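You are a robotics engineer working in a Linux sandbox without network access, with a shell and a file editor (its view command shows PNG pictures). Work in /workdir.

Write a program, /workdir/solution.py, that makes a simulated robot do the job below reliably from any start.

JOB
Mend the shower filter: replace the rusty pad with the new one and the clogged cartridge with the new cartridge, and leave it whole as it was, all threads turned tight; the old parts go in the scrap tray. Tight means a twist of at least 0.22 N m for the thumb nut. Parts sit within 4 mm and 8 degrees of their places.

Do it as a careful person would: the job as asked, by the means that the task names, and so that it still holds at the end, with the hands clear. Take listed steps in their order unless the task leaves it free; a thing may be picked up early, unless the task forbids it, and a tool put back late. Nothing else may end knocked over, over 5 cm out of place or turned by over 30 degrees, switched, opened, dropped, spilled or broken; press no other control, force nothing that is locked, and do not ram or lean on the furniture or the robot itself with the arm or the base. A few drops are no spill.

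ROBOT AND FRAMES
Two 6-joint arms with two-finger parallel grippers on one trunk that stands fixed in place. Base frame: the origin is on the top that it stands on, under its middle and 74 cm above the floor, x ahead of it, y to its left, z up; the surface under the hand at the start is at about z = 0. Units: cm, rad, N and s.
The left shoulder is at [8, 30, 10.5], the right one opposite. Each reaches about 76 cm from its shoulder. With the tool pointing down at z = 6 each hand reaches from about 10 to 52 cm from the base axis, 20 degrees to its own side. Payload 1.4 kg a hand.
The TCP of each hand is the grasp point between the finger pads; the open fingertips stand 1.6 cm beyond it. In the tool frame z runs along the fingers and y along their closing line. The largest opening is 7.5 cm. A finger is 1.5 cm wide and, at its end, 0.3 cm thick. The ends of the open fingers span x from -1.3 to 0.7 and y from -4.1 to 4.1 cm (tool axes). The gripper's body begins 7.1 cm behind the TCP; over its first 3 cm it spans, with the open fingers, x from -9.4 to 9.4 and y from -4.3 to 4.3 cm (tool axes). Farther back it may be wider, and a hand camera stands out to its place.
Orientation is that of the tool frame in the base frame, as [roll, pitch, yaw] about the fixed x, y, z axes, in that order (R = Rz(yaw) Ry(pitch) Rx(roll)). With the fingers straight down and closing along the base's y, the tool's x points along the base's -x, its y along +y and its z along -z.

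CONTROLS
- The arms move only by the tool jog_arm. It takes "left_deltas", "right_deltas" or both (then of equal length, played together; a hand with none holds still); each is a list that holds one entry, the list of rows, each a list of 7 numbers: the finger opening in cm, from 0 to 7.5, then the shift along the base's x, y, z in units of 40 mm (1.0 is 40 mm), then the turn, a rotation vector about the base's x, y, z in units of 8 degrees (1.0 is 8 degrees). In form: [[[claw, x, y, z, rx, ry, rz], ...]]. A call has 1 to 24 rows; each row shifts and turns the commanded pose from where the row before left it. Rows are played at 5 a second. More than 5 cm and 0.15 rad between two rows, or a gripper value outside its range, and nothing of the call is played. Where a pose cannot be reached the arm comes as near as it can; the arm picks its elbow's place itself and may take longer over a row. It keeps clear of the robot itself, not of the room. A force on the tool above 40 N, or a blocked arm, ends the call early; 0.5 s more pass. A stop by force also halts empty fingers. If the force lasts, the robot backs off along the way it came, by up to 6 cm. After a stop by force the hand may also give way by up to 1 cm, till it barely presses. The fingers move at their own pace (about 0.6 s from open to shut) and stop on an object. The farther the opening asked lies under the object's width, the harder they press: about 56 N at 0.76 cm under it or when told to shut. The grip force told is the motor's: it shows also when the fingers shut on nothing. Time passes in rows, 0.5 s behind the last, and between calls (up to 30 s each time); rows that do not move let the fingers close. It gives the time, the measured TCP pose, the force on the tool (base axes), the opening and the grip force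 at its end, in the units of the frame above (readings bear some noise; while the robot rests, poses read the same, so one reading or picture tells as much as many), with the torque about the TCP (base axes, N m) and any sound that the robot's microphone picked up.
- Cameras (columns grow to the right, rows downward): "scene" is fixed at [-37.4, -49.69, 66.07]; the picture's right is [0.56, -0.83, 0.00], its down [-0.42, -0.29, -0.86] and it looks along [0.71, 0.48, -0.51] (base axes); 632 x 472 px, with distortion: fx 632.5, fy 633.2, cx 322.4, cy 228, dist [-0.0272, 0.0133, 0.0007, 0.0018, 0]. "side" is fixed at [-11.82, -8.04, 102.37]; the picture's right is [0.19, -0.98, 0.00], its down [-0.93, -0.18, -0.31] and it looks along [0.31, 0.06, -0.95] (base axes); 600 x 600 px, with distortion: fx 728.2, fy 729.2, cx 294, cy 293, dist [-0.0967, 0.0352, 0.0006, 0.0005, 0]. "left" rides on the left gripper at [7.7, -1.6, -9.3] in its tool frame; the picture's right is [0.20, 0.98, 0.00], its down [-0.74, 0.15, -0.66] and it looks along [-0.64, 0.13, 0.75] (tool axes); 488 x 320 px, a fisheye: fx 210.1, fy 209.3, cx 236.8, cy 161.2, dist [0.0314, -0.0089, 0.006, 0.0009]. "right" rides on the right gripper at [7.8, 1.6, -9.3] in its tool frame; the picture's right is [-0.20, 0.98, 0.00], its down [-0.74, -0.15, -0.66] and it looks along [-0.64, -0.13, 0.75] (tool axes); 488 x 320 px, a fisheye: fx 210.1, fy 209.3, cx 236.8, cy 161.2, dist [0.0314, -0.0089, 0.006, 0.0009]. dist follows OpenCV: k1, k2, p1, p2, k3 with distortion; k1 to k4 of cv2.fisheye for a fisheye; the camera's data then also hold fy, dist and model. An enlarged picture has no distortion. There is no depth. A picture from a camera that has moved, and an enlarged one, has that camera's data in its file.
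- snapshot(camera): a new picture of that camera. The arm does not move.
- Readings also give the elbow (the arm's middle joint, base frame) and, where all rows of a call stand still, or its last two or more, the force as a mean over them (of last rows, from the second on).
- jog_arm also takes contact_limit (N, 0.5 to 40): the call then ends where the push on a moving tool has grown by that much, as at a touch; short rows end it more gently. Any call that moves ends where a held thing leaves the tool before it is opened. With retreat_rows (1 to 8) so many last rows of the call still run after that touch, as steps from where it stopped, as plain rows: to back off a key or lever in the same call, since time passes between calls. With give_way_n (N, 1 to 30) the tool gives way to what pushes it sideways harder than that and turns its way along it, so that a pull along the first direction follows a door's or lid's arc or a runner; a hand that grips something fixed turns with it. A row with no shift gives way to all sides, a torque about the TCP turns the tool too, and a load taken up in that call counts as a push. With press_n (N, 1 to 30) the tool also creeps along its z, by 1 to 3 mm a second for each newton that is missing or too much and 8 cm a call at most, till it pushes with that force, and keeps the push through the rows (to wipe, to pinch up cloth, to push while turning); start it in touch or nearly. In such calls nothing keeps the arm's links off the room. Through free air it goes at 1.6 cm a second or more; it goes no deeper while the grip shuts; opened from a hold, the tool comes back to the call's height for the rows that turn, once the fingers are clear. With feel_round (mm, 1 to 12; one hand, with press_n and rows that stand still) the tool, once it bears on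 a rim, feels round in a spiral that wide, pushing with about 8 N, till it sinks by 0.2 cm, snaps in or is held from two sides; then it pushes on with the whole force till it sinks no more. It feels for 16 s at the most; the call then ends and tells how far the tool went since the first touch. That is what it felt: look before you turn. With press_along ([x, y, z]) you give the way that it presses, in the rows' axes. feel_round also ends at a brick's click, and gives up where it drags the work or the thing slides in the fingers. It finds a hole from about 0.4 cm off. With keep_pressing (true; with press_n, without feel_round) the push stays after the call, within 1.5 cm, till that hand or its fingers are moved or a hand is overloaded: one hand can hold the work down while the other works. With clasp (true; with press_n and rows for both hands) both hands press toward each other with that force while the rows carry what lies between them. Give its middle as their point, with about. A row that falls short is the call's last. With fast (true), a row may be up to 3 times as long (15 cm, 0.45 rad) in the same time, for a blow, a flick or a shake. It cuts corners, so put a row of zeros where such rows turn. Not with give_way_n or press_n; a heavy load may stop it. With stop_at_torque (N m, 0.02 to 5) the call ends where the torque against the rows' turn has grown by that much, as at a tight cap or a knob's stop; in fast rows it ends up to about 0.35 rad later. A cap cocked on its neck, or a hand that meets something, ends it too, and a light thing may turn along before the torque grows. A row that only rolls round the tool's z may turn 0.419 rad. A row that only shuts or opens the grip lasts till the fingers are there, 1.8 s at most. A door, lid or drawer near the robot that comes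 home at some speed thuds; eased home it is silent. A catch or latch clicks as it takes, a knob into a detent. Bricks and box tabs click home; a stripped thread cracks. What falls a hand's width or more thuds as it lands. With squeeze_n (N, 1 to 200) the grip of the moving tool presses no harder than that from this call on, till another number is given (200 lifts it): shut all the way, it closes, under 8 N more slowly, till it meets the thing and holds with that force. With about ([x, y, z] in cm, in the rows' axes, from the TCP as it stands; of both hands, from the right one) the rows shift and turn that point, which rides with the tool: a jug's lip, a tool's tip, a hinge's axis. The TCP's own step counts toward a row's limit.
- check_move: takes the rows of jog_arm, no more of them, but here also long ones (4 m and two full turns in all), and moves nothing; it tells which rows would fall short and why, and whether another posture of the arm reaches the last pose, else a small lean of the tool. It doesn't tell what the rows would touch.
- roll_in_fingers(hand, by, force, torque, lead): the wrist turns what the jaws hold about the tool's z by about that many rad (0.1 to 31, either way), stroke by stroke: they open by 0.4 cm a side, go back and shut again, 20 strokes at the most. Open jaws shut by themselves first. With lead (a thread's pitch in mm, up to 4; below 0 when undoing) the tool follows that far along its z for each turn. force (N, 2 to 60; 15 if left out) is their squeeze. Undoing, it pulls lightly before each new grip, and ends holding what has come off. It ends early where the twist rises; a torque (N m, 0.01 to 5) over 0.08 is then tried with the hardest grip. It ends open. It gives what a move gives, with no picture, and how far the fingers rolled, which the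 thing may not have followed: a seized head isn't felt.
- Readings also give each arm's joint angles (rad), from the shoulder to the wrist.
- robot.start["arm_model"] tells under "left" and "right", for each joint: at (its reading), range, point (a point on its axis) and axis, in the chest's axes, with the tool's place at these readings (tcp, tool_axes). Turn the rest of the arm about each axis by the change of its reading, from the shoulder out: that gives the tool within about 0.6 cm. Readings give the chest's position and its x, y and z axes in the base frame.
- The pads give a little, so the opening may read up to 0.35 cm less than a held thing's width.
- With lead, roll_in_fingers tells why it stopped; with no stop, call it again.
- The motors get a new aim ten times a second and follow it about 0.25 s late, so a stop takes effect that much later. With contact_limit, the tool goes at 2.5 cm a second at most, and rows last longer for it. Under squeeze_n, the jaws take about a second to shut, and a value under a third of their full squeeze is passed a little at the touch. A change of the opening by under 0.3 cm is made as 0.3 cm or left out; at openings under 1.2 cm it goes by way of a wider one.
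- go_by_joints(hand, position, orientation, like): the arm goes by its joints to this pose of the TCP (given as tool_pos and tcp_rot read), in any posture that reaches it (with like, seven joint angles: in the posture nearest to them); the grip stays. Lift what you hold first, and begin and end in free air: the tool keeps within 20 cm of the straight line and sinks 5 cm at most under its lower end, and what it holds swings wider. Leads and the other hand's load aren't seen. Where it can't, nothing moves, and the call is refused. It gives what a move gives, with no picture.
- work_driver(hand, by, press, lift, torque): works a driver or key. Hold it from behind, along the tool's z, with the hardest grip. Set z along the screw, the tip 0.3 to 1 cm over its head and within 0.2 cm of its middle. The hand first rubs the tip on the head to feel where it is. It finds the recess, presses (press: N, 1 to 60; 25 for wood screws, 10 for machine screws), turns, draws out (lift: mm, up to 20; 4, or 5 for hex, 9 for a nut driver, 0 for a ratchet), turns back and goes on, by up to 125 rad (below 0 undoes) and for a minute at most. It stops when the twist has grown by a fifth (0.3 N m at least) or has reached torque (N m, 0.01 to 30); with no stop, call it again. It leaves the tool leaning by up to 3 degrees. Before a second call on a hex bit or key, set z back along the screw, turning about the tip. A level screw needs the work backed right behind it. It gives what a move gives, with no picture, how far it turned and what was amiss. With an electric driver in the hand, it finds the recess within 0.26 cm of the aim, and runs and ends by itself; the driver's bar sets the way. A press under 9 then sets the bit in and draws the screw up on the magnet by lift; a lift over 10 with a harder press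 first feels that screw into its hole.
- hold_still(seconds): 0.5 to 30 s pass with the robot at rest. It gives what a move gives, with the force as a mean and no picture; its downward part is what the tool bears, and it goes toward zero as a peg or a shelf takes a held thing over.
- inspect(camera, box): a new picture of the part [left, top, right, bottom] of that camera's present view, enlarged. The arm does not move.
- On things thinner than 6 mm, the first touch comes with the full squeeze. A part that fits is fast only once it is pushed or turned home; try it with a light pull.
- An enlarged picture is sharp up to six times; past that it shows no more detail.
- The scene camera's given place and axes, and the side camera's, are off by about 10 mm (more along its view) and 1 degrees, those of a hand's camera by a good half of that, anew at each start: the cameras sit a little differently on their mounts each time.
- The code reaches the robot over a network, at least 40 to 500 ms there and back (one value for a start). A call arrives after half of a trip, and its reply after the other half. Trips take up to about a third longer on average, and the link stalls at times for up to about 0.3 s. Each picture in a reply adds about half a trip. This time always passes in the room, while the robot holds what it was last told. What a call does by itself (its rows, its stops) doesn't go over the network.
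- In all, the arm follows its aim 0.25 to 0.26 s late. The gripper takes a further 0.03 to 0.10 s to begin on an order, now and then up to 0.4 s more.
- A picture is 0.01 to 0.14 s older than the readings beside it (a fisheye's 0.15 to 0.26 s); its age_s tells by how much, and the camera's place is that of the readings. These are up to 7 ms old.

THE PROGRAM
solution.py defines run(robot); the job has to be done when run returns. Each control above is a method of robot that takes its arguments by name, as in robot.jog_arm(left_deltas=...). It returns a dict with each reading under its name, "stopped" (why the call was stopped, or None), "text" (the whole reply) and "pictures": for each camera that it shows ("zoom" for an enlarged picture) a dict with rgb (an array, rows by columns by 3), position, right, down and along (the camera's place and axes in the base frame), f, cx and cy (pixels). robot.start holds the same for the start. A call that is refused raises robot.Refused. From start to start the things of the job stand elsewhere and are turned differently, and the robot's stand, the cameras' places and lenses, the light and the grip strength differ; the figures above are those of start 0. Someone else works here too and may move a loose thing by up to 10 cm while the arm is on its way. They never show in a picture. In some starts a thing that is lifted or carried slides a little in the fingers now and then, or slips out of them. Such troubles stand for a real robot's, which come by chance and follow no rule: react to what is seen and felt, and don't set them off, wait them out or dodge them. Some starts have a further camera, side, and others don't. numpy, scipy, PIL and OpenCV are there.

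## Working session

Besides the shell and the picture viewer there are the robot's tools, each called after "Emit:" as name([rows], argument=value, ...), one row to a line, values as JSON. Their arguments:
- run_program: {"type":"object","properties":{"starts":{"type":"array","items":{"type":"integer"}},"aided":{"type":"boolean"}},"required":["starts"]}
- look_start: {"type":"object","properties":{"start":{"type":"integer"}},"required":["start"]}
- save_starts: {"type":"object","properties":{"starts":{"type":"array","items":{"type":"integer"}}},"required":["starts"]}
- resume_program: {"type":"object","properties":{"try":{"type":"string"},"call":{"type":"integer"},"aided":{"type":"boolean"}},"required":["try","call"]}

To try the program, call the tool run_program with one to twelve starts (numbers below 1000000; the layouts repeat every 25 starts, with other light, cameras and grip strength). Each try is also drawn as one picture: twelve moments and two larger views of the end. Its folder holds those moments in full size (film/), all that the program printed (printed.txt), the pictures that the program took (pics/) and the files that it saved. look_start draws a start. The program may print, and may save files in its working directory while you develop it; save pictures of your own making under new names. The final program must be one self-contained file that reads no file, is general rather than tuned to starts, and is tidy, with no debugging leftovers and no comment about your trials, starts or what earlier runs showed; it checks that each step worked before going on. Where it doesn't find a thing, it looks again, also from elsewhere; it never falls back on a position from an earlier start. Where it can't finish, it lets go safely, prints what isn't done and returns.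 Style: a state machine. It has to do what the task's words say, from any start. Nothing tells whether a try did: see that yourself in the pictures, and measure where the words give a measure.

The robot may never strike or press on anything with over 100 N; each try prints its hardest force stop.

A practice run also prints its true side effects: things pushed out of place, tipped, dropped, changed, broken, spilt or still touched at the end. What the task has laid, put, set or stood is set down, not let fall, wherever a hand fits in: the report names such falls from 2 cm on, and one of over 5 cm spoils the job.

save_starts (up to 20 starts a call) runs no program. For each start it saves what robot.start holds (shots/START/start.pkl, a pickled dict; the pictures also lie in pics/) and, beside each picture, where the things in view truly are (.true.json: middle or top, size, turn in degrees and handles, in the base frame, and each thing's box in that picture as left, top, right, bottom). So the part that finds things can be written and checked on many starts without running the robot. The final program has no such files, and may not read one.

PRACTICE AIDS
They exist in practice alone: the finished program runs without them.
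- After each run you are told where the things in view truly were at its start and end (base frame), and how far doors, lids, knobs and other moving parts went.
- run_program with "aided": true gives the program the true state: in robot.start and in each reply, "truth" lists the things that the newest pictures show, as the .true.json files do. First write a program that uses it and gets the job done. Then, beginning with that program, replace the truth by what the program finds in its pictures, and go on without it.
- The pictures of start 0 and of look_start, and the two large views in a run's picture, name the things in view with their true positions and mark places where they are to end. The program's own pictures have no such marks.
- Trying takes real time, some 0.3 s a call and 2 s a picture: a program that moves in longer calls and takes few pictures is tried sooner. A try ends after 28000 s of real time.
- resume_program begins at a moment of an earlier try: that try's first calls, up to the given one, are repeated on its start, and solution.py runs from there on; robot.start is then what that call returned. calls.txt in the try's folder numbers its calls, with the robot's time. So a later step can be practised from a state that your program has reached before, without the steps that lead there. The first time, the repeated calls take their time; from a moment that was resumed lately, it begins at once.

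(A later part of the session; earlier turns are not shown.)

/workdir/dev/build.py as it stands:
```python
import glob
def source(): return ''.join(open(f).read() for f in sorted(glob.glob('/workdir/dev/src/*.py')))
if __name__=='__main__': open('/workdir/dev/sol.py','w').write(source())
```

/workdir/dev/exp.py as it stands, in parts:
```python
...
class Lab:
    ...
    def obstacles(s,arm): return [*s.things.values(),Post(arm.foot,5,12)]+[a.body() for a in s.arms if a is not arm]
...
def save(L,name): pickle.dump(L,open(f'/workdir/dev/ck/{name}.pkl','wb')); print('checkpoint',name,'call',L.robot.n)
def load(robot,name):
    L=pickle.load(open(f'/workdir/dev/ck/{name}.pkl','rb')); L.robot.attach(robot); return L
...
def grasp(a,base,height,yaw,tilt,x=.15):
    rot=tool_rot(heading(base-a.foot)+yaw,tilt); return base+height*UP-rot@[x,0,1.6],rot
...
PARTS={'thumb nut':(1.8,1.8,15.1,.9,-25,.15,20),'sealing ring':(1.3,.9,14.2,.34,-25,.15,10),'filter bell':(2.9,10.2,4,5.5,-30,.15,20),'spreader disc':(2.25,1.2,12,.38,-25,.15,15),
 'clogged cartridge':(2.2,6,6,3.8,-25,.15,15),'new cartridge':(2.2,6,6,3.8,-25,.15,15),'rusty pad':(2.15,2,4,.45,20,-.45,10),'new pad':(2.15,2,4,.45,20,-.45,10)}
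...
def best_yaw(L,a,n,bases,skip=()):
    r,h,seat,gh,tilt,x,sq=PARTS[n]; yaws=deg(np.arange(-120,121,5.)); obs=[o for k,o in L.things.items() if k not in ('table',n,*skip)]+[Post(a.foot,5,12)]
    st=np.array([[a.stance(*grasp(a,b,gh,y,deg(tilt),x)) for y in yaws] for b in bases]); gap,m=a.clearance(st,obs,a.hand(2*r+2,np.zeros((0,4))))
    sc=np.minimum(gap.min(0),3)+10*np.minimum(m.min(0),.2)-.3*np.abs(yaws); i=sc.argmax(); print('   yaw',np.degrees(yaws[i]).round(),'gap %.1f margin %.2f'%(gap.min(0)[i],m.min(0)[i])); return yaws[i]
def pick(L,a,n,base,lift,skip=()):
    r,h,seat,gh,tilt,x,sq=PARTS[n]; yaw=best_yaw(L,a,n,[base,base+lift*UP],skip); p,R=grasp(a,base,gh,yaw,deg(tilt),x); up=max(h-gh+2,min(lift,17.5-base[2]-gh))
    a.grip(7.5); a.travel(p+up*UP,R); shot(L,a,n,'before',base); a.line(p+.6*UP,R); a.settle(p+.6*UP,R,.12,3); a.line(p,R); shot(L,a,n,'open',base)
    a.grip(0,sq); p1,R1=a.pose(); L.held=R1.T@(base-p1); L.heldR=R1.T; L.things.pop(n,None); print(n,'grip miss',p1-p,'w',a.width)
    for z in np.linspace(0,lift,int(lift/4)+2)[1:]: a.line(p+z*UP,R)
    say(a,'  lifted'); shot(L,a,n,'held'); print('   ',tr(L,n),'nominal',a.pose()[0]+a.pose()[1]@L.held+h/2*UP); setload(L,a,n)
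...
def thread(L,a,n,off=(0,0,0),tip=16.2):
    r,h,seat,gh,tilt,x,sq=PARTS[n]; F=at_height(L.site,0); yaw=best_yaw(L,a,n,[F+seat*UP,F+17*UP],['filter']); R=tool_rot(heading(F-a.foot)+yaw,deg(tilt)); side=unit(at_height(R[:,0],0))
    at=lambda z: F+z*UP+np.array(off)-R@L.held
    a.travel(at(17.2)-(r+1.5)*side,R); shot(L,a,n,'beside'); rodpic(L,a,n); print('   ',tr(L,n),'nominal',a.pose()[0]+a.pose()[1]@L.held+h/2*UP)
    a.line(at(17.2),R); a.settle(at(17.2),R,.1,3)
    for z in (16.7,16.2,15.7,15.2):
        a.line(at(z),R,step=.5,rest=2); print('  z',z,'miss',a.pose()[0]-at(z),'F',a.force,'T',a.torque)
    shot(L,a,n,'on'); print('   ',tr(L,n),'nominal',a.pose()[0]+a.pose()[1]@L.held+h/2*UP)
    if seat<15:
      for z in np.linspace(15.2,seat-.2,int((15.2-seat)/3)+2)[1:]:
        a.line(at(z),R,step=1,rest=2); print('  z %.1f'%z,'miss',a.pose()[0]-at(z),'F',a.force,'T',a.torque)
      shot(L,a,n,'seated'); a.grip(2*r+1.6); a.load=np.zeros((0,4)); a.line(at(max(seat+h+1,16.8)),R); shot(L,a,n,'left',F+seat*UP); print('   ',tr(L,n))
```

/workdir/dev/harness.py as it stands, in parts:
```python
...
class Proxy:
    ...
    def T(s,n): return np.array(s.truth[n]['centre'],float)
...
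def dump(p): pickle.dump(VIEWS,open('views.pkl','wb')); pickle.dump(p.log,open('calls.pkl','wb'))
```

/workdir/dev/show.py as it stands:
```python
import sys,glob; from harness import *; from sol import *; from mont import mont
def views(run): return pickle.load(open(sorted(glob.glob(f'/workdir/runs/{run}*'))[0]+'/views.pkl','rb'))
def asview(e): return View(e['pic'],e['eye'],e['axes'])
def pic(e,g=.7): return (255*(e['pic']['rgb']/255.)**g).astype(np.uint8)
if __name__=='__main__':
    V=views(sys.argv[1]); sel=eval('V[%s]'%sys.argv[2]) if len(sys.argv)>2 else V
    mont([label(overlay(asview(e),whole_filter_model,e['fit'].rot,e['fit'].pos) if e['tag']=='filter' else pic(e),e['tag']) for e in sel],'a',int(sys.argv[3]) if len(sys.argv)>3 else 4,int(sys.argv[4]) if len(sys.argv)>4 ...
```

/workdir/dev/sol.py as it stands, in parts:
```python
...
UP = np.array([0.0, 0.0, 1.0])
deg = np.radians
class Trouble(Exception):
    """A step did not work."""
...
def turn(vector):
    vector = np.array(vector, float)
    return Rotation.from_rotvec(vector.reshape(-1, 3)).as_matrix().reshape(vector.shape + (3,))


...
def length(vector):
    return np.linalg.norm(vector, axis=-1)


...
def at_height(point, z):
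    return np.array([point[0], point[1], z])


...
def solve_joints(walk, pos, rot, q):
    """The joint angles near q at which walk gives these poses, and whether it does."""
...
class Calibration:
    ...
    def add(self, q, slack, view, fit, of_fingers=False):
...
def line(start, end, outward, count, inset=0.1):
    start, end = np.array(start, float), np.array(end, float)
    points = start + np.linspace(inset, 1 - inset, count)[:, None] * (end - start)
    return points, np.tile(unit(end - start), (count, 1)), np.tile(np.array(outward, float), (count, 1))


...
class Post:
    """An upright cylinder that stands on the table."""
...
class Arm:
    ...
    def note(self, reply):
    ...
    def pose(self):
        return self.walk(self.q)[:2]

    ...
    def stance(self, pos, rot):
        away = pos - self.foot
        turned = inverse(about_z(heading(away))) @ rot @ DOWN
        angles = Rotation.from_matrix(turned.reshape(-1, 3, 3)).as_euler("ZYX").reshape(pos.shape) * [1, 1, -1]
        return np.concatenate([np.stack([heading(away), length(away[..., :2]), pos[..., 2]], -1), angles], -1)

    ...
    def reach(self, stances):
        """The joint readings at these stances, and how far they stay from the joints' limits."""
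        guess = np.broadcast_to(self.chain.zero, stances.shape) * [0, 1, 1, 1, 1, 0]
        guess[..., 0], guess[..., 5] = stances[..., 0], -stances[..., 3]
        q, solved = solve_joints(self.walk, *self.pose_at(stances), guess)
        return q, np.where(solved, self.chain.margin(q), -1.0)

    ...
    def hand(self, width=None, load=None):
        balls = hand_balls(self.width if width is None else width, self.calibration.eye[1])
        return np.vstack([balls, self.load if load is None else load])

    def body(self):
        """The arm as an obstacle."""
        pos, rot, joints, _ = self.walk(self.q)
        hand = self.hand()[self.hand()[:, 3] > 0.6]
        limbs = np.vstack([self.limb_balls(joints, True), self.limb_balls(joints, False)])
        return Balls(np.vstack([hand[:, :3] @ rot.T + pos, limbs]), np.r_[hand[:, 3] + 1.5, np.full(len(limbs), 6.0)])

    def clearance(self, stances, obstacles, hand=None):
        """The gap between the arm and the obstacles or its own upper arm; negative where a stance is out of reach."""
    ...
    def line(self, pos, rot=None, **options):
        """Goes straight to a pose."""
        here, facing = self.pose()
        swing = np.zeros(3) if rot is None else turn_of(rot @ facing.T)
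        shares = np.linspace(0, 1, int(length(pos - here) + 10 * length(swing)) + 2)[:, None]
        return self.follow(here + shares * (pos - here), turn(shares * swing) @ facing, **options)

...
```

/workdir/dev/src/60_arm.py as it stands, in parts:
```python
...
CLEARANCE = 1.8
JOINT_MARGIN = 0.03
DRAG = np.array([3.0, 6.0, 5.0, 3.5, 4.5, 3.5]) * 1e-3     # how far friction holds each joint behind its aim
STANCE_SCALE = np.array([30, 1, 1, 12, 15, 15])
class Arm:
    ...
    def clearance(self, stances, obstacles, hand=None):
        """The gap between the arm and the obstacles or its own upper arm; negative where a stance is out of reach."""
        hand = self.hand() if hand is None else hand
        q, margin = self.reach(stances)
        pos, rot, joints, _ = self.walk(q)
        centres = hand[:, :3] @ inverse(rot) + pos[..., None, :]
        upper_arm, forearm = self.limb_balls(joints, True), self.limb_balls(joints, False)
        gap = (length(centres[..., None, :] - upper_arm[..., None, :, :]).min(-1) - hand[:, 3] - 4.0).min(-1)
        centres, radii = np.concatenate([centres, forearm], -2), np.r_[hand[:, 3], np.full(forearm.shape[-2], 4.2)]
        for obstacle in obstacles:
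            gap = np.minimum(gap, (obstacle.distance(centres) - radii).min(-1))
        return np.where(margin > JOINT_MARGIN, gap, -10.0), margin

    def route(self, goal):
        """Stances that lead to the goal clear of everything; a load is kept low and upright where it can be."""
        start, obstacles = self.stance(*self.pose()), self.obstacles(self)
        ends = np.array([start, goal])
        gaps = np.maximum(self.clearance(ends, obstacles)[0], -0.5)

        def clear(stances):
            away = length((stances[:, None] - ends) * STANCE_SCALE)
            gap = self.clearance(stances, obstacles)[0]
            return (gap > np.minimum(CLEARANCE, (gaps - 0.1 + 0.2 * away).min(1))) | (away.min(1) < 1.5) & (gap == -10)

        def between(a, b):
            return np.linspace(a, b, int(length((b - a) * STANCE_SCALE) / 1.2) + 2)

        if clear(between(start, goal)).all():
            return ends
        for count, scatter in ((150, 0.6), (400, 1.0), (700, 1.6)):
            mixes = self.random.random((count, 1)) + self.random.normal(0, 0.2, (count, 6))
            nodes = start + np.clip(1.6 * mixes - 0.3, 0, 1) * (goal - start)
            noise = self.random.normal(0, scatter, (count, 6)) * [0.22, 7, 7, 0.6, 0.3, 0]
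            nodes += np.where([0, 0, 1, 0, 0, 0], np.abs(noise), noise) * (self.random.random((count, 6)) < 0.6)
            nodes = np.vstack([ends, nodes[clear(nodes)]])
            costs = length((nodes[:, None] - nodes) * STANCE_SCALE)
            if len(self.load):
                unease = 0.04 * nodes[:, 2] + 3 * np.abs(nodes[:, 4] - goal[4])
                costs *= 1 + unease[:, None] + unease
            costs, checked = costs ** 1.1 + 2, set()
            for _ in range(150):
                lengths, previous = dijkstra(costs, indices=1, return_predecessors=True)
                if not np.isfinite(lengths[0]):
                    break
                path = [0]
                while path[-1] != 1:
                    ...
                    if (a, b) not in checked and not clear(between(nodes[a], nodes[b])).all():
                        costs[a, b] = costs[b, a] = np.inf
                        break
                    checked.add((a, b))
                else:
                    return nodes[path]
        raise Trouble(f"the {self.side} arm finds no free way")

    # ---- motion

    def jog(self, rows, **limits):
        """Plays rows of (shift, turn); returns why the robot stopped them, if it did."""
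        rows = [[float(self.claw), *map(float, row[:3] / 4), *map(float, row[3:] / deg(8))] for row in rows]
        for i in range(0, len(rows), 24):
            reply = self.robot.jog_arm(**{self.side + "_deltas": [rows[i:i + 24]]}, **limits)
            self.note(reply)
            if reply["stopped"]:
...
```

Emit:
resume_program(try="013_start0", call=277, aided=true)

```text
start 0: the program crashed; ended at 508 s after 46 calls; force stops 0; side effects: none; picture: runs/014_start0/film.png
truly, at the start (base frame, cm): new pad middle [16.3, -15.0, 1.0], turned -114.0 degrees; new cartridge middle [31.5, -27.7, 3.0], turned -142.0 degrees; spreader disc middle [23.5, -5.0, 12.6], turned -90.0 degrees; filter bell middle [23.5, -5.0, 9.1], turned -90.0 degrees; sealing ring middle [23.5, -5.0, 14.6], turned -90.0 degrees; thumb nut middle [23.5, -5.0, 16.0], turned -90.0 degrees; rusty pad middle [23.5, -5.0, 5.0], turned -90.0 degrees; clogged cartridge middle [23.5, -5.0, 9.0], turned -90.0 degrees; scrap tray top [26.6, 14.3, 0.4], turned -93.0 degrees; scrap tray middle [26.6, 14.3, 1.5], turned -93.0 degrees; leaflet middle [49.4, 1.1, 13.3], turned -93.0 degrees
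truly, at the end (base frame, cm): new pad middle [16.3, -15.0, 1.0], turned -114.0 degrees; new cartridge middle [31.5, -27.7, 3.0], turned -142.0 degrees; spreader disc middle [25.7, -35.6, 0.6], turned -116.0 degrees; filter bell middle [21.5, -51.7, 5.1], turned 159.0 degrees; sealing ring middle [35.1, -39.1, 0.5], turned -163.0 degrees; thumb nut middle [32.4, -13.9, 0.9], turned 5.0 degrees; rusty pad middle [14.5, 4.1, 1.0], turned -8.0 degrees; clogged cartridge middle [26.9, 15.1, 3.4], turned -80.0 degrees; scrap tray top [26.6, 14.3, 0.4], turned -93.0 degrees; scrap tray middle [26.6, 14.3, 1.5], turned -93.0 degrees; leaflet middle [49.4, 1.1, 13.3], turned -93.0 degrees
   yaw 0.0 gap 5.7 margin 0.30
clogged cartridge grip miss [ 0.   -0.01  0.1 ] w 4.34
  lifted t 462.4 p [23.22 -5.46 22.63] st [  0.37 -24.51   0.16] F [ 0.  -0.7 -1.6] T [-0.01 -0.01 -0.02] w 4.34 g 16.2 
    clogged cartridge [23.4, -5.1, 20.3] yaw -90.0 tilt 0 nominal [23.5  -5.06 20.21]
   yaw 0.0 gap 5.0 margin 0.62
    clogged cartridge [26.9, 15.1, 9.2] yaw -80.0 tilt 0 nominal [27.04 14.97  9.37]
  set t 471.1 p [26.78 14.58  5.96] st [ -0.05 -25.6   -0.05] F [ 0.03 -0.29  0.42] T [-0.04  0.05 -0.01] w 4.34 g 16.3 
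    z off 0.15
    clogged cartridge [26.9, 15.1, 3.4] yaw -80.0 tilt 0
   yaw -120.0 gap 4.7 margin 0.18
rusty pad grip miss [-0.12  0.02 -0.14] w 3.72
  lifted t 494.9 p [23.83 -4.94 19.34] st [-118.97   20.15   -1.44] F [-0.9 -0.3 -1.1] T [ 0.   -0.04  0.02] w 3.46 g 8.1 
    rusty pad [23.8, -4.8, 18.5] yaw -90.0 tilt 1 nominal [23.94 -4.83 18.38]
   yaw -60.0 gap -0.5 margin 0.19
    rusty pad [14.3, 4.0, 3.4] yaw -9.0 tilt 1 nominal [13.91  4.1   3.8 ]
  set t 504.4 p [14.13  3.96  2.3 ] st [-59.37  19.81  -0.42] F [ 0.38 -0.09  3.75] T [0.02 0.04 0.03] w 3.48 g 9.1 
    z off 0.33
    rusty pad [14.5, 4.1, 1.0] yaw -8.0 tilt 0
checkpoint bare call 322
   yaw -120.0 gap 1.7 margin 0.37
Traceback (most recent call last):
  File "solution.py", line 9, in run
    n='new pad'; L.things.pop('pad'); pick(L,a,n,L.robot.T(n)*[1,1,0],3); thread(L,a,n)
                                      ~~~~^^^^^^^^^^^^^^^^^^^^^^^^^^^^^^
  File "/workdir/dev/exp.py", line 60, in pick
    a.grip(7.5); a.travel(p+up*UP,R); shot(L,a,n,'before',base); a.line(p+.6*UP,R); a.settle(p+.6*UP,R,.12,3); a.line(p,R); shot(L,a,n,'open',base)
                 ~~~~~~~~^^^^^^^^^^^
  File "/workdir/dev/sol.py", line 812, in travel
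    corners = self.route(self.stance(pos, rot))
  File "/workdir/dev/sol.py", line 763, in route
    raise Trouble(f"the {self.side} arm finds no free way")
sol.Trouble: the right arm finds no free way
```

```bash
cd /workdir/dev; python3 show.py 014 : 5 300; wc -l src/*
```

```text
   70 src/10_head.py
  128 src/20_kin.py
  267 src/30_cam.py
   75 src/40_models.py
   69 src/50_room.py
  213 src/60_arm.py
  822 total
```

View /workdir/view/a.png

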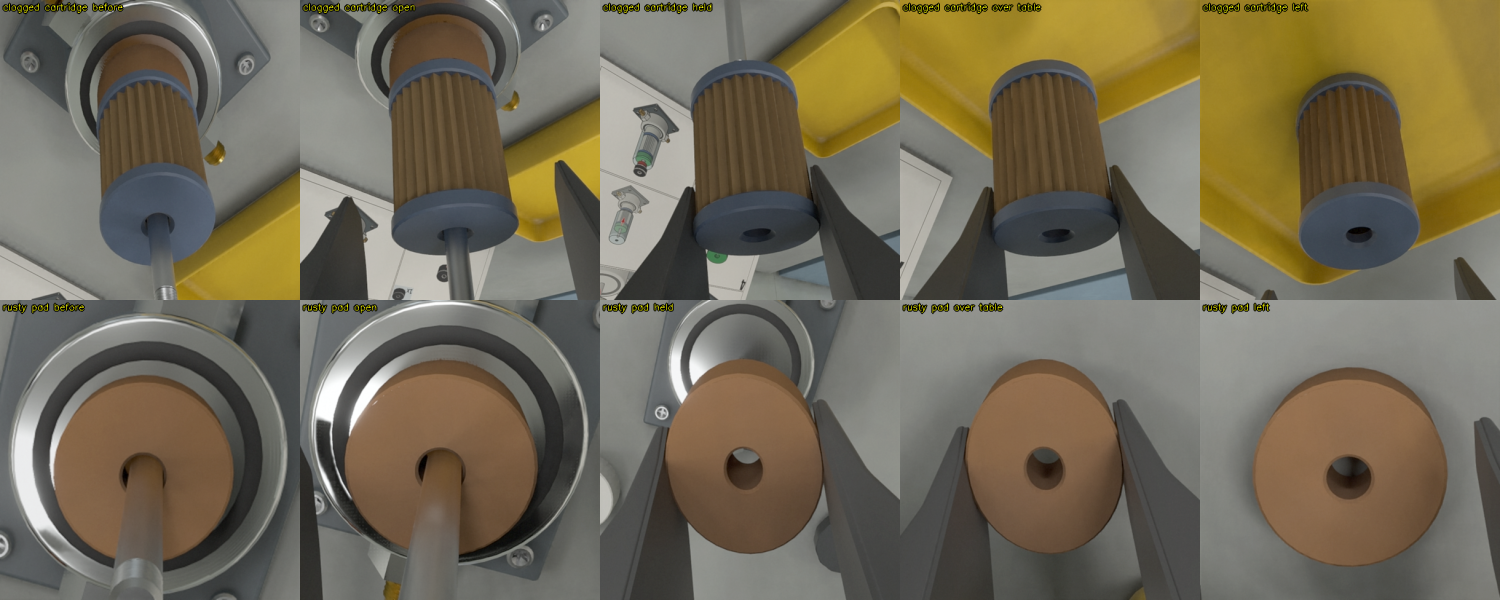

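```bash
cd /workdir/dev; cat > ../solution.py <<'E'
import sys; sys.path.insert(0,'/workdir/dev')
from exp import *
def run(robot):
    L=load(robot,'bare'); a=L.arms[1]; F=at_height(L.site,0)
    try:
        p,R=a.pose(); a.line(p+[3,0,4],R)
        n='new pad'; PARTS[n]=(2.15,2,4,.45,20,-.45,5); L.things.pop('pad'); pick(L,a,n,L.robot.T(n)*[1,1,0]-[.3,.2,0],3); thread(L,a,n)
        save(L,'pad')
        n='new cartridge'; L.things.pop('cart'); pick(L,a,n,L.robot.T(n)*[1,1,0]-[.6,.5,0],3); thread(L,a,n)
        save(L,'cart')
    finally: dump(L.robot)
E
```

```text
(no output)
```

Emit:
resume_program(try="014_start0", call=322, aided=true)

```text
start 0: the program crashed; ended at 509 s after 2 calls; force stops 0; side effects: none; picture: runs/015_start0/film.png
truly, at the start (base frame, cm): new pad middle [16.3, -15.0, 1.0], turned -114.0 degrees; new cartridge middle [31.5, -27.7, 3.0], turned -142.0 degrees; spreader disc middle [23.5, -5.0, 12.6], turned -90.0 degrees; filter bell middle [23.5, -5.0, 9.1], turned -90.0 degrees; sealing ring middle [23.5, -5.0, 14.6], turned -90.0 degrees; thumb nut middle [23.5, -5.0, 16.0], turned -90.0 degrees; rusty pad middle [23.5, -5.0, 5.0], turned -90.0 degrees; clogged cartridge middle [23.5, -5.0, 9.0], turned -90.0 degrees; scrap tray top [26.6, 14.3, 0.4], turned -93.0 degrees; scrap tray middle [26.6, 14.3, 1.5], turned -93.0 degrees; leaflet middle [49.4, 1.1, 13.3], turned -93.0 degrees
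truly, at the end (base frame, cm): new pad middle [16.3, -15.0, 1.0], turned -114.0 degrees; new cartridge middle [31.5, -27.7, 3.0], turned -142.0 degrees; spreader disc middle [25.7, -35.6, 0.6], turned -116.0 degrees; filter bell middle [21.5, -51.7, 5.1], turned 159.0 degrees; sealing ring middle [35.1, -39.1, 0.5], turned -163.0 degrees; thumb nut middle [32.4, -13.9, 0.9], turned 5.0 degrees; rusty pad middle [14.5, 4.1, 1.0], turned -8.0 degrees; clogged cartridge middle [26.9, 15.1, 3.4], turned -80.0 degrees; scrap tray top [26.6, 14.3, 0.4], turned -93.0 degrees; scrap tray middle [26.6, 14.3, 1.5], turned -93.0 degrees; leaflet middle [49.4, 1.1, 13.3], turned -93.0 degrees
   yaw -120.0 gap 1.9 margin 0.36
Traceback (most recent call last):
  File "solution.py", line 7, in run
    n='new pad'; PARTS[n]=(2.15,2,4,.45,20,-.45,5); L.things.pop('pad'); pick(L,a,n,L.robot.T(n)*[1,1,0]-[.3,.2,0],3); thread(L,a,n)
                                                                         ~~~~^^^^^^^^^^^^^^^^^^^^^^^^^^^^^^^^^^^^^^^^
  File "/workdir/dev/exp.py", line 60, in pick
    a.grip(7.5); a.travel(p+up*UP,R); shot(L,a,n,'before',base); a.line(p+.6*UP,R); a.settle(p+.6*UP,R,.12,3); a.line(p,R); shot(L,a,n,'open',base)
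                 ~~~~~~~~^^^^^^^^^^^
  File "/workdir/dev/sol.py", line 812, in travel
    corners = self.route(self.stance(pos, rot))
  File "/workdir/dev/sol.py", line 763, in route
    raise Trouble(f"the {self.side} arm finds no free way")
sol.Trouble: the right arm finds no free way
```

```bash
cd /workdir/dev; cat > t11.py <<'E'
from exp import *
L=pickle.load(open('ck/bare.pkl','rb')); a=L.arms[1]; n='new pad'; L.things.pop('pad'); b=L.robot.T(n)*[1,1,0]
p,R=grasp(a,b,.45,deg(-120),deg(20),-.45); g=a.stance(p+3.55*UP,R); s=a.stance(*a.pose()); print(s,g)
for k,o in list(L.things.items())+[('foot',Post(a.foot,5,12)),('other',L.arms[0].body())]: print(k,a.clearance(np.array([s,g]),[o],a.hand(7.5)))
print(a.reach(np.array([s,g])))
E
python3 t11.py
```

```text
[ 1.34 34.65  5.14 -1.04  0.36  0.01] [ 0.96 18.13  5.66 -2.09  0.35 -0.  ]
mast (array([2.37, 3.24]), array([0.21, 0.46]))
filter (array([4.72, 3.24]), array([0.21, 0.46]))
plate (array([1.16, 1.48]), array([0.21, 0.46]))
leaflet (array([15.05,  3.24]), array([0.21, 0.46]))
tray (array([2.06, 3.24]), array([0.21, 0.46]))
cart (array([17.17,  3.24]), array([0.21, 0.46]))
table (array([3.36, 3.24]), array([0.21, 0.46]))
thumb nut (array([15.31,  3.24]), array([0.21, 0.46]))
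sealing ring (array([17.17,  3.24]), array([0.21, 0.46]))
filter bell (array([17.17,  3.24]), array([0.21, 0.46]))
spreader disc (array([17.17,  3.24]), array([0.21, 0.46]))
clogged cartridge (array([3.26, 3.24]), array([0.21, 0.46]))
rusty pad (array([1.88, 3.24]), array([0.21, 0.46]))
foot (array([17.17,  3.24]), array([0.21, 0.46]))
other (array([15.75,  3.24]), array([0.21, 0.46]))
(array([[ 1.17,  0.63,  1.38,  1.29,  1.33,  0.82],
       [ 0.47, -0.47,  2.54,  0.98,  1.24,  1.56]]), array([0.21, 0.46]))
```

```bash
cd /workdir/dev; cat >> t11.py <<'E'
import time
st=np.linspace(s,g,12); t0=time.time(); print(a.clearance(st,L.obstacles(a),a.hand(7.5)),time.time()-t0)
for k,o in L.things.items(): print(k,a.clearance(st,[o],a.hand(7.5))[0])
E
python3 t11.py | tail -14
```

```text
(array([ 1.16,  1.2 ,  0.14, -1.35, -2.54, -1.71, -0.47, -0.29, -0.23, -0.18,  0.11,  1.48]), array([0.21, 0.29, 0.35, 0.41, 0.46, 0.5 , 0.54, 0.56, 0.57, 0.57, 0.52, 0.46])) 0.002881765365600586
mast [2.37 2.75 3.25 3.87 4.57 5.36 6.2  7.1  8.04 7.65 5.4  3.24]
filter [ 4.72  2.16  0.14 -1.35 -2.54 -1.71 -0.47  0.81  1.91  3.87  5.4   3.24]
plate [ 1.16  1.2   1.25  0.78  0.29  0.34 -0.08 -0.29 -0.23 -0.18  0.11  1.48]
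leaflet [15.05 14.58 14.35 13.99 13.16 12.58 12.23 11.79  9.72  7.65  5.4   3.24]
tray [ 2.06  2.12  2.17  3.18  5.01  7.11  9.27 11.47  9.72  7.65  5.4   3.24]
cart [17.17 18.15 18.9  17.89 15.64 13.41 11.61 10.38  9.32  7.65  5.4   3.24]
table [3.36 3.41 3.46 3.51 3.56 3.61 3.66 3.71 3.77 3.82 3.87 3.24]
thumb nut [15.31 12.57 10.17  8.29  7.18  6.99  7.18  5.53  4.93  5.43  5.4   3.24]
sealing ring [17.17 18.15 18.9  17.89 16.64 15.19 13.49 11.79  9.72  7.65  5.4   3.24]
filter bell [17.17 18.15 18.9  17.89 16.64 15.19 13.49 11.79  9.72  7.65  5.4   3.24]
spreader disc [17.17 18.15 18.9  17.89 16.64 15.19 13.49 11.79  9.72  7.65  5.4   3.24]
clogged cartridge [ 3.26  4.36  6.6   9.37 12.07 14.47 13.49 11.79  9.72  7.65  5.4   3.24]
rusty pad [1.88 1.41 1.46 1.67 2.67 4.25 6.04 7.9  9.72 7.65 5.4  3.24]
```

```bash
cd /workdir/dev; python3 - <<'E'
p='src/60_arm.py'; s=open(p).read()
a=s.index('    def route(self, goal):'); b=s.index('    # ---- motion')
s=s[:a]+'''    def route(self, goal):
        """Stances that lead to the goal clear of everything; a load is kept low and upright where it can be."""
        start, obstacles = self.stance(*self.pose()), self.obstacles(self)
        ends = np.array([start, goal])
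        gaps = np.maximum(self.clearance(ends, obstacles)[0], -3.0)

        def blocked(stances):
            away = length((stances[:, None] - ends) * STANCE_SCALE)
            gap = self.clearance(stances, obstacles)[0]
            return (gap < np.minimum(CLEARANCE, (gaps - 0.15 + 0.15 * away).min(1))) & (away.min(1) > 1.5)

        for count, scatter in ((0, 0.0), (200, 0.6), (400, 1.0), (600, 1.5), (900, 1.5)):
            mixes = 1.6 * self.random.random((count, 1)) + self.random.normal(-0.3, 0.25, (count, 6))
            noise = self.random.normal(0, scatter, (count, 6)) * [0.22, 7, 8, 0.6, 0.3, 0]
            noise[:, 2] = np.abs(noise[:, 2])
            nodes = start + np.clip(mixes, 0, 1) * (goal - start) + noise * (self.random.random((count, 6)) < 0.6)
            nodes[::6, 2], nodes[::6, 4] = self.random.uniform(18, 26, len(nodes[::6])), deg(-25)
            nodes = np.vstack([ends, nodes[~blocked(nodes)]] if count else [ends])
            unease = (0.04 * nodes[:, 2] + 3 * np.abs(nodes[:, 4] - goal[4])) * bool(len(self.load))
            path = cheapest_path(nodes, STANCE_SCALE, unease, blocked)
            if path is not None:
                return path
        raise Trouble(f"the {self.side} arm finds no free way")

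'''+s[b:]
open(p,'w').write(s)
p='src/50_room.py'; s=open(p).read()
s+='''def cheapest_path(nodes, scale, unease, blocked):
    """A chain of free straight legs from the first node to the second; legs are tested only as they are wanted."""
    points = nodes * scale
    spans = length(points[:, None] - points) + 1e-6
    costs, free = spans ** 1.1 * (1 + unease[:, None] + unease) + 2, set()
    for _ in range(120):
        totals, previous = dijkstra(costs, indices=1, return_predecessors=True)
        if not np.isfinite(totals[0]):
            return None
        path = [0]
        while path[-1] != 1:
            path.append(previous[path[-1]])
        for a, b in set(zip(path, path[1:])) - free:
            steps = np.linspace(nodes[a], nodes[b], int(spans[a, b] / 1.2) + 2)
            hits = steps[blocked(steps)]
            if len(hits):
                away = length(points - hits[len(hits) // 2] * scale)
                costs *= np.where((away[:, None] + away) ** 2 - spans ** 2 < 4 * 2.5 ** 2, 1.6, 1)
                costs[a, b] = costs[b, a] = np.inf
            else:
                free.add((a, b))
        if free >= set(zip(path, path[1:])):
            return nodes[path]
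    return None


'''
open(p,'w').write(s)
E
python3 build.py; cat > t11.py <<'E'
from exp import *
import time
L=pickle.load(open('ck/bare.pkl','rb')); a=L.arms[1]; rng=np.random.default_rng(0); a.width=7.5
S=rng.uniform([-.7,14,3,-2.3,-.6,0],[1.5,45,22,2.3,.45,0],(3000,6)); S[:,2]=np.where(rng.random(3000)<.7,rng.uniform(4,7,3000),S[:,2]); g,m=a.clearance(S,L.obstacles(a)); S=S[(g>.8)&(g<3.5)]; print(len(S)); out=[]
for i in range(0,120,2):
    a.q=a.reach(S[i])[0]; t0=time.time()
    try: P=a.route(S[i+1]); out.append('%d %.1fs %.1f'%(len(P),time.time()-t0,length(np.diff(P,axis=0)*STANCE_SCALE).sum()/length((P[-1]-P[0])*STANCE_SCALE)))
    except Trouble: out.append('FAIL %.1f %s %s'%(time.time()-t0,S[i],S[i+1]))
print(' | '.join(out))
E
python3 t11.py
```

```text
841
5 0.1s 1.1 | 5 1.4s 1.5 | 7 0.2s 1.2 | 4 0.1s 1.1 | 2 0.0s 1.0 | 4 0.1s 1.2 | 6 0.4s 1.2 | 3 0.0s 1.1 | 4 0.1s 1.3 | 4 0.1s 1.4 | 2 0.0s 1.0 | 3 0.0s 1.0 | 2 0.0s 1.0 | 3 0.1s 1.1 | 3 0.1s 1.1 | 4 0.2s 1.2 | 4 0.1s 1.2 | 6 0.2s 1.5 | 4 0.1s 1.2 | 2 0.0s 1.0 | 3 0.1s 1.1 | 4 0.2s 1.4 | 4 0.1s 1.1 | 5 0.1s 1.2 | 3 0.0s 1.0 | 4 0.1s 1.0 | 3 0.1s 1.3 | 3 0.1s 1.1 | 3 0.0s 1.1 | 5 0.2s 1.2 | 4 0.3s 1.1 | 4 0.1s 1.2 | 2 0.0s 1.0 | 3 0.0s 1.0 | 6 1.4s 1.5 | 3 0.0s 1.2 | 3 0.1s 1.1 | 2 0.0s 1.0 | 3 0.1s 1.1 | 3 0.1s 1.2 | 2 0.0s 1.0 | 4 0.3s 1.3 | 4 0.1s 1.2 | 3 0.4s 1.3 | 2 0.0s 1.0 | 5 0.2s 1.1 | 6 0.2s 1.5 | 4 0.1s 1.1 | 2 0.0s 1.0 | 4 0.2s 1.2 | 5 0.2s 1.2 | 2 0.0s 1.0 | 4 0.0s 1.0 | 8 0.5s 1.5 | 5 0.2s 1.3 | 4 0.3s 1.5 | 5 0.1s 1.5 | 4 0.1s 1.2 | 3 0.0s 1.0 | 4 0.0s 1.0
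```

Emit:
resume_program(try="014_start0", call=322, aided=true)

```text
start 0: the program crashed; ended at 512 s after 3 calls; force stops 1, the hardest at 46 N; side effects: none; picture: runs/016_start0/film.png
truly, at the start (base frame, cm): new pad middle [16.3, -15.0, 1.0], turned -114.0 degrees; new cartridge middle [31.5, -27.7, 3.0], turned -142.0 degrees; spreader disc middle [23.5, -5.0, 12.6], turned -90.0 degrees; filter bell middle [23.5, -5.0, 9.1], turned -90.0 degrees; sealing ring middle [23.5, -5.0, 14.6], turned -90.0 degrees; thumb nut middle [23.5, -5.0, 16.0], turned -90.0 degrees; rusty pad middle [23.5, -5.0, 5.0], turned -90.0 degrees; clogged cartridge middle [23.5, -5.0, 9.0], turned -90.0 degrees; scrap tray top [26.6, 14.3, 0.4], turned -93.0 degrees; scrap tray middle [26.6, 14.3, 1.5], turned -93.0 degrees; leaflet middle [49.4, 1.1, 13.3], turned -93.0 degrees
truly, at the end (base frame, cm): new pad middle [16.3, -15.0, 1.0], turned -114.0 degrees; new cartridge middle [31.5, -27.7, 3.0], turned -142.0 degrees; spreader disc middle [25.7, -35.6, 0.6], turned -116.0 degrees; filter bell middle [21.5, -51.7, 5.1], turned 159.0 degrees; sealing ring middle [35.1, -39.1, 0.5], turned -163.0 degrees; thumb nut middle [32.4, -13.9, 0.9], turned 5.0 degrees; rusty pad middle [14.5, 4.1, 1.0], turned -8.0 degrees; clogged cartridge middle [26.9, 15.1, 3.4], turned -80.0 degrees; scrap tray top [26.6, 14.3, 0.4], turned -93.0 degrees; scrap tray middle [26.6, 14.3, 1.5], turned -93.0 degrees; leaflet middle [49.4, 1.1, 13.3], turned -93.0 degrees
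   yaw -120.0 gap 1.9 margin 0.36
Traceback (most recent call last):
  File "solution.py", line 7, in run
    n='new pad'; PARTS[n]=(2.15,2,4,.45,20,-.45,5); L.things.pop('pad'); pick(L,a,n,L.robot.T(n)*[1,1,0]-[.3,.2,0],3); thread(L,a,n)
                                                                         ~~~~^^^^^^^^^^^^^^^^^^^^^^^^^^^^^^^^^^^^^^^^
  File "/workdir/dev/exp.py", line 60, in pick
    a.grip(7.5); a.travel(p+up*UP,R); shot(L,a,n,'before',base); a.line(p+.6*UP,R); a.settle(p+.6*UP,R,.12,3); a.line(p,R); shot(L,a,n,'open',base)
                 ~~~~~~~~^^^^^^^^^^^
  File "/workdir/dev/sol.py", line 823, in travel
    raise Trouble(f"the {self.side} arm was stopped on its way: {stopped}")
sol.Trouble: the right arm was stopped on its way: stopped in row 10 (right hand): the force on the tool passed its limit at 46 N (the readings are from after the stop); the commanded pose is now the measured one
```

```bash
cd /workdir/dev; ls ../runs/016_start0/film; python3 - <<'E'
from exp import *
C=pickle.load(open('../runs/016_start0/calls.pkl','rb')); L=pickle.load(open('ck/bare.pkl','rb')); a=L.arms[1]
a.note(C[1][3]); p,R=a.read_pos,a.read_rot; rows=np.array(C[2][2]['right_deltas'][0])
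for i,r in enumerate(rows):
    p=p+r[1:4]*4; R=turn(r[4:]*deg(8))@R; q=solve_joints(a.chain.walk,p,R,a.q)[0]; a.q=q; st=a.stance(*a.pose())
    g={k:float(a.clearance(st[None],[o],a.hand(7.5))[0][0]) for k,o in L.things.items()}; k=min(g,key=g.get); print(i+1,st,q,k,round(g[k],1))
print(C[2][3]['text'])
E
```

```text
00_507s.png
01_507s.png
02_507s.png
03_507s.png
04_507s.png
05_507s.png
06_512s.png
07_512s.png
08_512s.png
09_512s.png
10_512s.png
11_512s.png
1 [ 1.25 34.95  9.59 -1.01  0.35 -0.01] [1.09 0.61 1.24 1.45 1.33 0.79] filter 3.5
2 [ 1.23 33.8   9.33 -1.08  0.36 -0.01] [1.05 0.53 1.37 1.38 1.32 0.85] filter 1.5
3 [ 1.21 32.36  9.01 -1.17  0.36 -0.01] [1.01 0.44 1.52 1.3  1.3  0.92] filter -0.8
4 [ 1.19 30.92  8.68 -1.26  0.36 -0.01] [0.96 0.35 1.65 1.23 1.29 0.98] filter -1.5
5 [ 1.17 29.49  8.36 -1.35  0.36 -0.01] [0.92 0.26 1.78 1.17 1.28 1.05] filter -1.2
6 [ 1.14 28.06  8.03 -1.45  0.36 -0.01] [0.87 0.18 1.9  1.12 1.27 1.12] filter -0.6
7 [ 1.12 26.63  7.7  -1.54  0.36 -0.01] [0.82 0.09 2.01 1.07 1.26 1.19] filter -1.0
8 [ 1.1  25.21  7.38 -1.63  0.36 -0.01] [0.77 0.01 2.11 1.03 1.25 1.26] filter -0.2
9 [ 1.07 23.78  7.05 -1.72  0.36 -0.01] [ 0.72 -0.08  2.21  1.    1.25  1.32] filter 0.7
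10 [ 1.05 22.36  6.72 -1.81  0.36 -0.01] [ 0.67 -0.17  2.3   0.97  1.25  1.38] plate 1.0
11 [ 1.03 20.94  6.39 -1.9   0.36 -0.01] [ 0.61 -0.27  2.39  0.96  1.24  1.44] plate 0.7
12 [ 1.01 19.49  6.06 -1.99  0.36 -0.01] [ 0.55 -0.36  2.47  0.96  1.24  1.5 ] plate 0.3
13 [ 0.99 18.25  5.79 -2.07  0.36  0.  ] [ 0.5  -0.45  2.53  0.98  1.24  1.54] plate 0.9
14 [ 0.98 17.69  5.65 -2.11  0.36  0.  ] [ 0.47 -0.49  2.55  0.99  1.24  1.56] plate 1.6
15 [ 0.98 17.69  5.65 -2.11  0.36  0.  ] [ 0.47 -0.49  2.55  0.99  1.24  1.56] plate 1.6
t: 511.6
left_tool_pos: [25.09, 37.0, 24.01]
left_tcp_rot: [-3.141, 0.407, -2.798]
left_force: [0.6, 0.5, 0.8]
left_torque: [-0.04, 0.01, 0.0]
left_width: 7.49
left_gripper_force: 0.0
left_joint angles: [-0.353, -0.349, 0.0, 1.641, 1.443, 1.567, -0.007]
left_elbow: [-0.6, 27.58, 35.3]
right_tool_pos: [21.44, 6.76, 13.99]
right_tcp_rot: [2.43, -0.269, 2.929]
right_force: [0.7, 0.4, -0.1]
right_torque: [0.05, 0.03, -0.02]
right_width: 7.18
right_gripper_force: 0.0
right_joint angles: [0.873, 0.052, 0.0, 1.988, 0.515, 1.066, 1.34]
right_elbow: [8.2, -27.41, 36.91]
right joints allow a turn about the tool's z of: [0.698, -3.491]
chest position: [0.01, -0.01, 10.49]
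chest axes: [[1.0, -0.0001, 0.0], [0.0001, 1.0, 0.0], [0.0, 0.0, 1.0]]
stops so far: 1, the hardest at 46 N
stopped in row 10 (right hand): the force on the tool passed its limit at 46 N (the readings are from after the stop); the commanded pose is now the measured one
```

View /workdir/runs/016_start0/film.png

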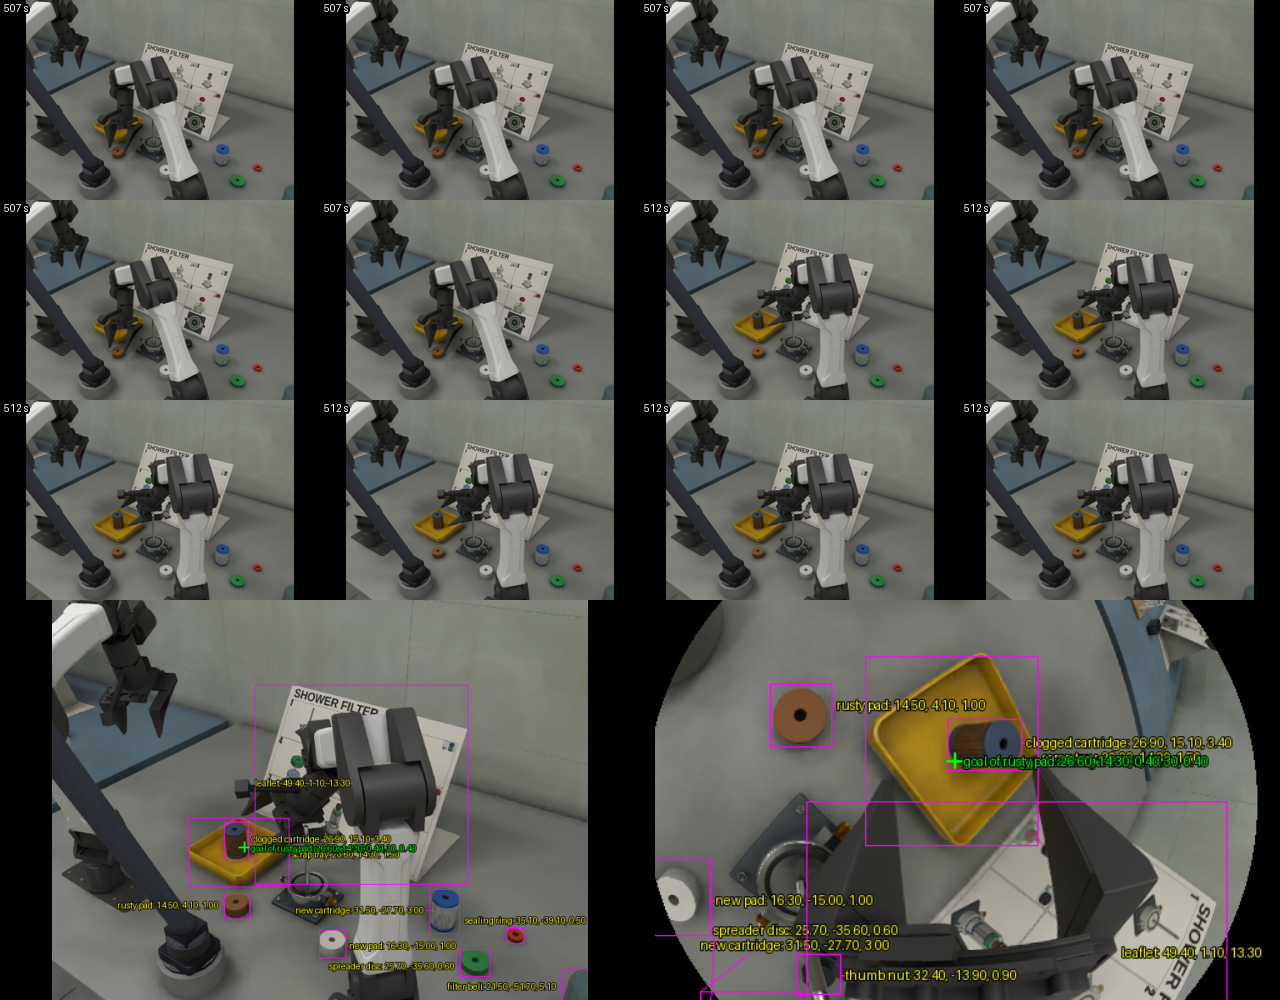

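```bash
cd /workdir/dev; python3 - <<'E'
p='src/60_arm.py'; s=open(p).read()
s=s.replace('''        """The gap between the arm and the obstacles or its own upper arm; negative where a stance is out of reach."""''','''        """The hand's gap to the obstacles and to its own upper arm, and the joints' margin, at these stances."""''')
s=s.replace("return np.where(margin > JOINT_MARGIN, gap, -10.0), margin","return gap, margin")
s=s.replace('''        gaps = np.maximum(self.clearance(ends, obstacles)[0], -3.0)
''','''        gaps, margins = self.clearance(ends, obstacles)
        if gaps[1] < 0 or margins[1] < 0:
            raise Trouble(f"the {self.side} arm cannot go there")
''')
s=s.replace('''            gap = self.clearance(stances, obstacles)[0]
            return (gap < np.minimum(CLEARANCE, (gaps - 0.15 + 0.15 * away).min(1))) & (away.min(1) > 1.5)
''','''            gap, margin = self.clearance(stances, obstacles)
            return ((gap < np.minimum(CLEARANCE, (gaps - 0.15 + 0.2 * away).min(1)))
                    | (margin < np.minimum(JOINT_MARGIN, (margins - 0.01 + 0.003 * away).min(1))))
''')
s=s.replace("JOINT_MARGIN = 0.03","JOINT_MARGIN = 0.04")
open(p,'w').write(s)
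p='exp.py'; s=open(p).read(); s=s.replace("sc=np.minimum(gap.min(0),3)","sc=-20*(m.min(0)<.04)+np.minimum(gap.min(0),3)"); open(p,'w').write(s)
E
python3 build.py; sed -i 's/(g>.8)&(g<3.5)/(g>.8)\&(g<3.5)\&(m>.01)/' t11.py; python3 t11.py | tr '|' '\n' | awk '/FAIL/{print} {n++} END{print n}'
```

```text
61
```

Emit:
resume_program(try="014_start0", call=322, aided=true)

```text
start 0: the program ran to its end; ended at 588 s after 62 calls; force stops 0; side effects: none; picture: runs/017_start0/film.png
truly, at the start (base frame, cm): new pad middle [16.3, -15.0, 1.0], turned -114.0 degrees; new cartridge middle [31.5, -27.7, 3.0], turned -142.0 degrees; spreader disc middle [23.5, -5.0, 12.6], turned -90.0 degrees; filter bell middle [23.5, -5.0, 9.1], turned -90.0 degrees; sealing ring middle [23.5, -5.0, 14.6], turned -90.0 degrees; thumb nut middle [23.5, -5.0, 16.0], turned -90.0 degrees; rusty pad middle [23.5, -5.0, 5.0], turned -90.0 degrees; clogged cartridge middle [23.5, -5.0, 9.0], turned -90.0 degrees; scrap tray top [26.6, 14.3, 0.4], turned -93.0 degrees; scrap tray middle [26.6, 14.3, 1.5], turned -93.0 degrees; leaflet middle [49.4, 1.1, 13.3], turned -93.0 degrees
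truly, at the end (base frame, cm): new pad middle [23.6, -5.0, 5.0], turned -109.0 degrees; new cartridge middle [23.5, -4.9, 9.0], turned -87.0 degrees; spreader disc middle [25.7, -35.6, 0.6], turned -116.0 degrees; filter bell middle [21.5, -51.7, 5.1], turned 159.0 degrees; sealing ring middle [35.1, -39.1, 0.5], turned -163.0 degrees; thumb nut middle [32.4, -13.9, 0.9], turned 5.0 degrees; rusty pad middle [14.5, 4.1, 1.0], turned -8.0 degrees; clogged cartridge middle [26.9, 15.1, 3.4], turned -80.0 degrees; scrap tray top [26.6, 14.3, 0.4], turned -93.0 degrees; scrap tray middle [26.6, 14.3, 1.5], turned -93.0 degrees; leaflet middle [49.4, 1.1, 13.3], turned -93.0 degrees
   yaw -120.0 gap 1.9 margin 0.36
new pad grip miss [-0.12 -0.04 -0.11] w 3.74
  lifted t 523.5 p [ 15.85 -15.39   5.17] st [-120.16   20.12    0.05] F [-0.4 -0.7 -0.9] T [0.02 0.01 0.04] w 3.61 g 3.3 
    new pad [15.9, -15.1, 4.2] yaw -113.0 tilt 0 nominal [ 15.92 -15.24   4.18]
   yaw -120.0 gap 0.4 margin 0.18
    new pad [25.2, -8.0, 18.1] yaw -114.0 tilt 1 nominal [25.44 -8.24 17.97]
  z 16.7 miss [-0.09 -0.01  0.15] F [0.86 0.81 0.96] T [ 0.   -0.02  0.  ]
  z 16.2 miss [-0.01 -0.09  0.2 ] F [-0.13  0.62  0.51] T [0.   0.   0.01]
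  z 15.7 miss [0.11 0.03 0.26] F [ 0.96 -1.21  2.57] T [-0.01  0.    0.  ]
  z 15.2 miss [ 0.08  0.02 -0.18] F [ 1.19 -0.93  2.03] T [-0.04  0.09  0.01]
    new pad [23.5, -4.9, 16.0] yaw -110.0 tilt 8 nominal [23.59 -4.97 16.02]
  z 12.3 miss [-0.09  0.15  0.37] F [ 1.11 -3.24  6.35] T [0.02 0.04 0.02]
  z 9.5 miss [ 0.01  0.09 -0.12] F [-0.59  0.99  1.27] T [-0.01  0.03  0.05]
  z 6.7 miss [ 0.03  0.03 -0.02] F [-0.22  1.19  0.79] T [ 0.02 -0.01 -0.01]
  z 3.8 miss [0.03 0.07 0.  ] F [ 0.5  -1.13  4.51] T [-0.09  0.1   0.01]
    new pad [23.6, -5.0, 5.0] yaw -109.0 tilt 0
checkpoint pad call 353
   yaw -5.0 gap 3.3 margin 0.60
new cartridge grip miss [-0.05  0.06  0.1 ] w 4.32
  lifted t 562.0 p [ 30.13 -28.17   8.08] st [ -5.01 -24.59  -0.04] F [ 0.5  0.4 -0.6] T [-0.03 -0.02  0.03] w 4.32 g 15.5 
    new cartridge [31.3, -27.7, 5.7] yaw -141.0 tilt 1 nominal [ 30.69 -28.25   5.66]
   yaw 0.0 gap 5.7 margin 0.30
    new cartridge [25.7, -1.7, 19.8] yaw -87.0 tilt 1 nominal [25.89 -2.04 19.83]
  z 16.7 miss [-0.01  0.05  0.02] F [0.33 0.72 0.48] T [-0.03  0.02 -0.03]
  z 16.2 miss [-0.04  0.01  0.13] F [0.29 0.9  0.  ] T [-0.02  0.02 -0.01]
  z 15.7 miss [-0.06 -0.03 -0.06] F [0.46 0.92 0.43] T [ 0.   -0.04  0.  ]
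  z 15.2 miss [ 0.04 -0.02 -0.05] F [0.08 0.86 0.63] T [0.   0.   0.02]
    new cartridge [23.5, -4.8, 18.1] yaw -87.0 tilt 1 nominal [23.55 -5.03 18.15]
  z 12.8 miss [-0.   -0.05  0.02] F [0.53 0.79 0.43] T [-0.02  0.01  0.03]
  z 10.5 miss [ 0.05 -0.12  0.02] F [-0.07  0.18  0.02] T [0.02 0.   0.02]
  z 8.2 miss [-0.01 -0.11 -0.03] F [ 0.23 -0.17  0.03] T [-0.01  0.01  0.02]
  z 5.8 miss [-0.02 -0.09  0.24] F [ 0.53 -0.7   1.41] T [ 0.03  0.03 -0.02]
    new cartridge [23.5, -4.9, 9.0] yaw -87.0 tilt 0
checkpoint cart call 384
```

```bash
cd /workdir/dev; python3 show.py 017 : 8 200
cat > ../solution.py <<'E'
import sys; sys.path.insert(0,'/workdir/dev')
from exp import *
def run(robot):
    L=load(robot,'cart'); a=L.arms[1]; F=at_height(L.site,0); L.things['filter']=Post(F,2.3,16.2); L.things['filter']=Post(F,.4,16.2); L.things['stack']=Post(F,2.3,12)
    try:
        for n,spot in (('spreader disc',(24.9,-36.1,0)),('filter bell',(20.1,-52,0)),('sealing ring',(34.1,-40,0)),('thumb nut',(32.1,-14.1,0))):
            pick(L,a,n,np.array(spot,float),3); thread(L,a,n)
        save(L,'nuton')
    finally: dump(L.robot)
E
sed -i "s/yaw=best_yaw(L,a,n,\[F+seat\*UP,F+17\*UP\],\['filter'\])/yaw=best_yaw(L,a,n,[F+seat*UP,F+17*UP],['filter','stack'])/; s/for z in (16.7,16.2,15.7,15.2):/for z in (16.7,16.2,15.7,15.2)[:3 if seat>15 else 4]:/" exp.py
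```

```text
(no output)
```

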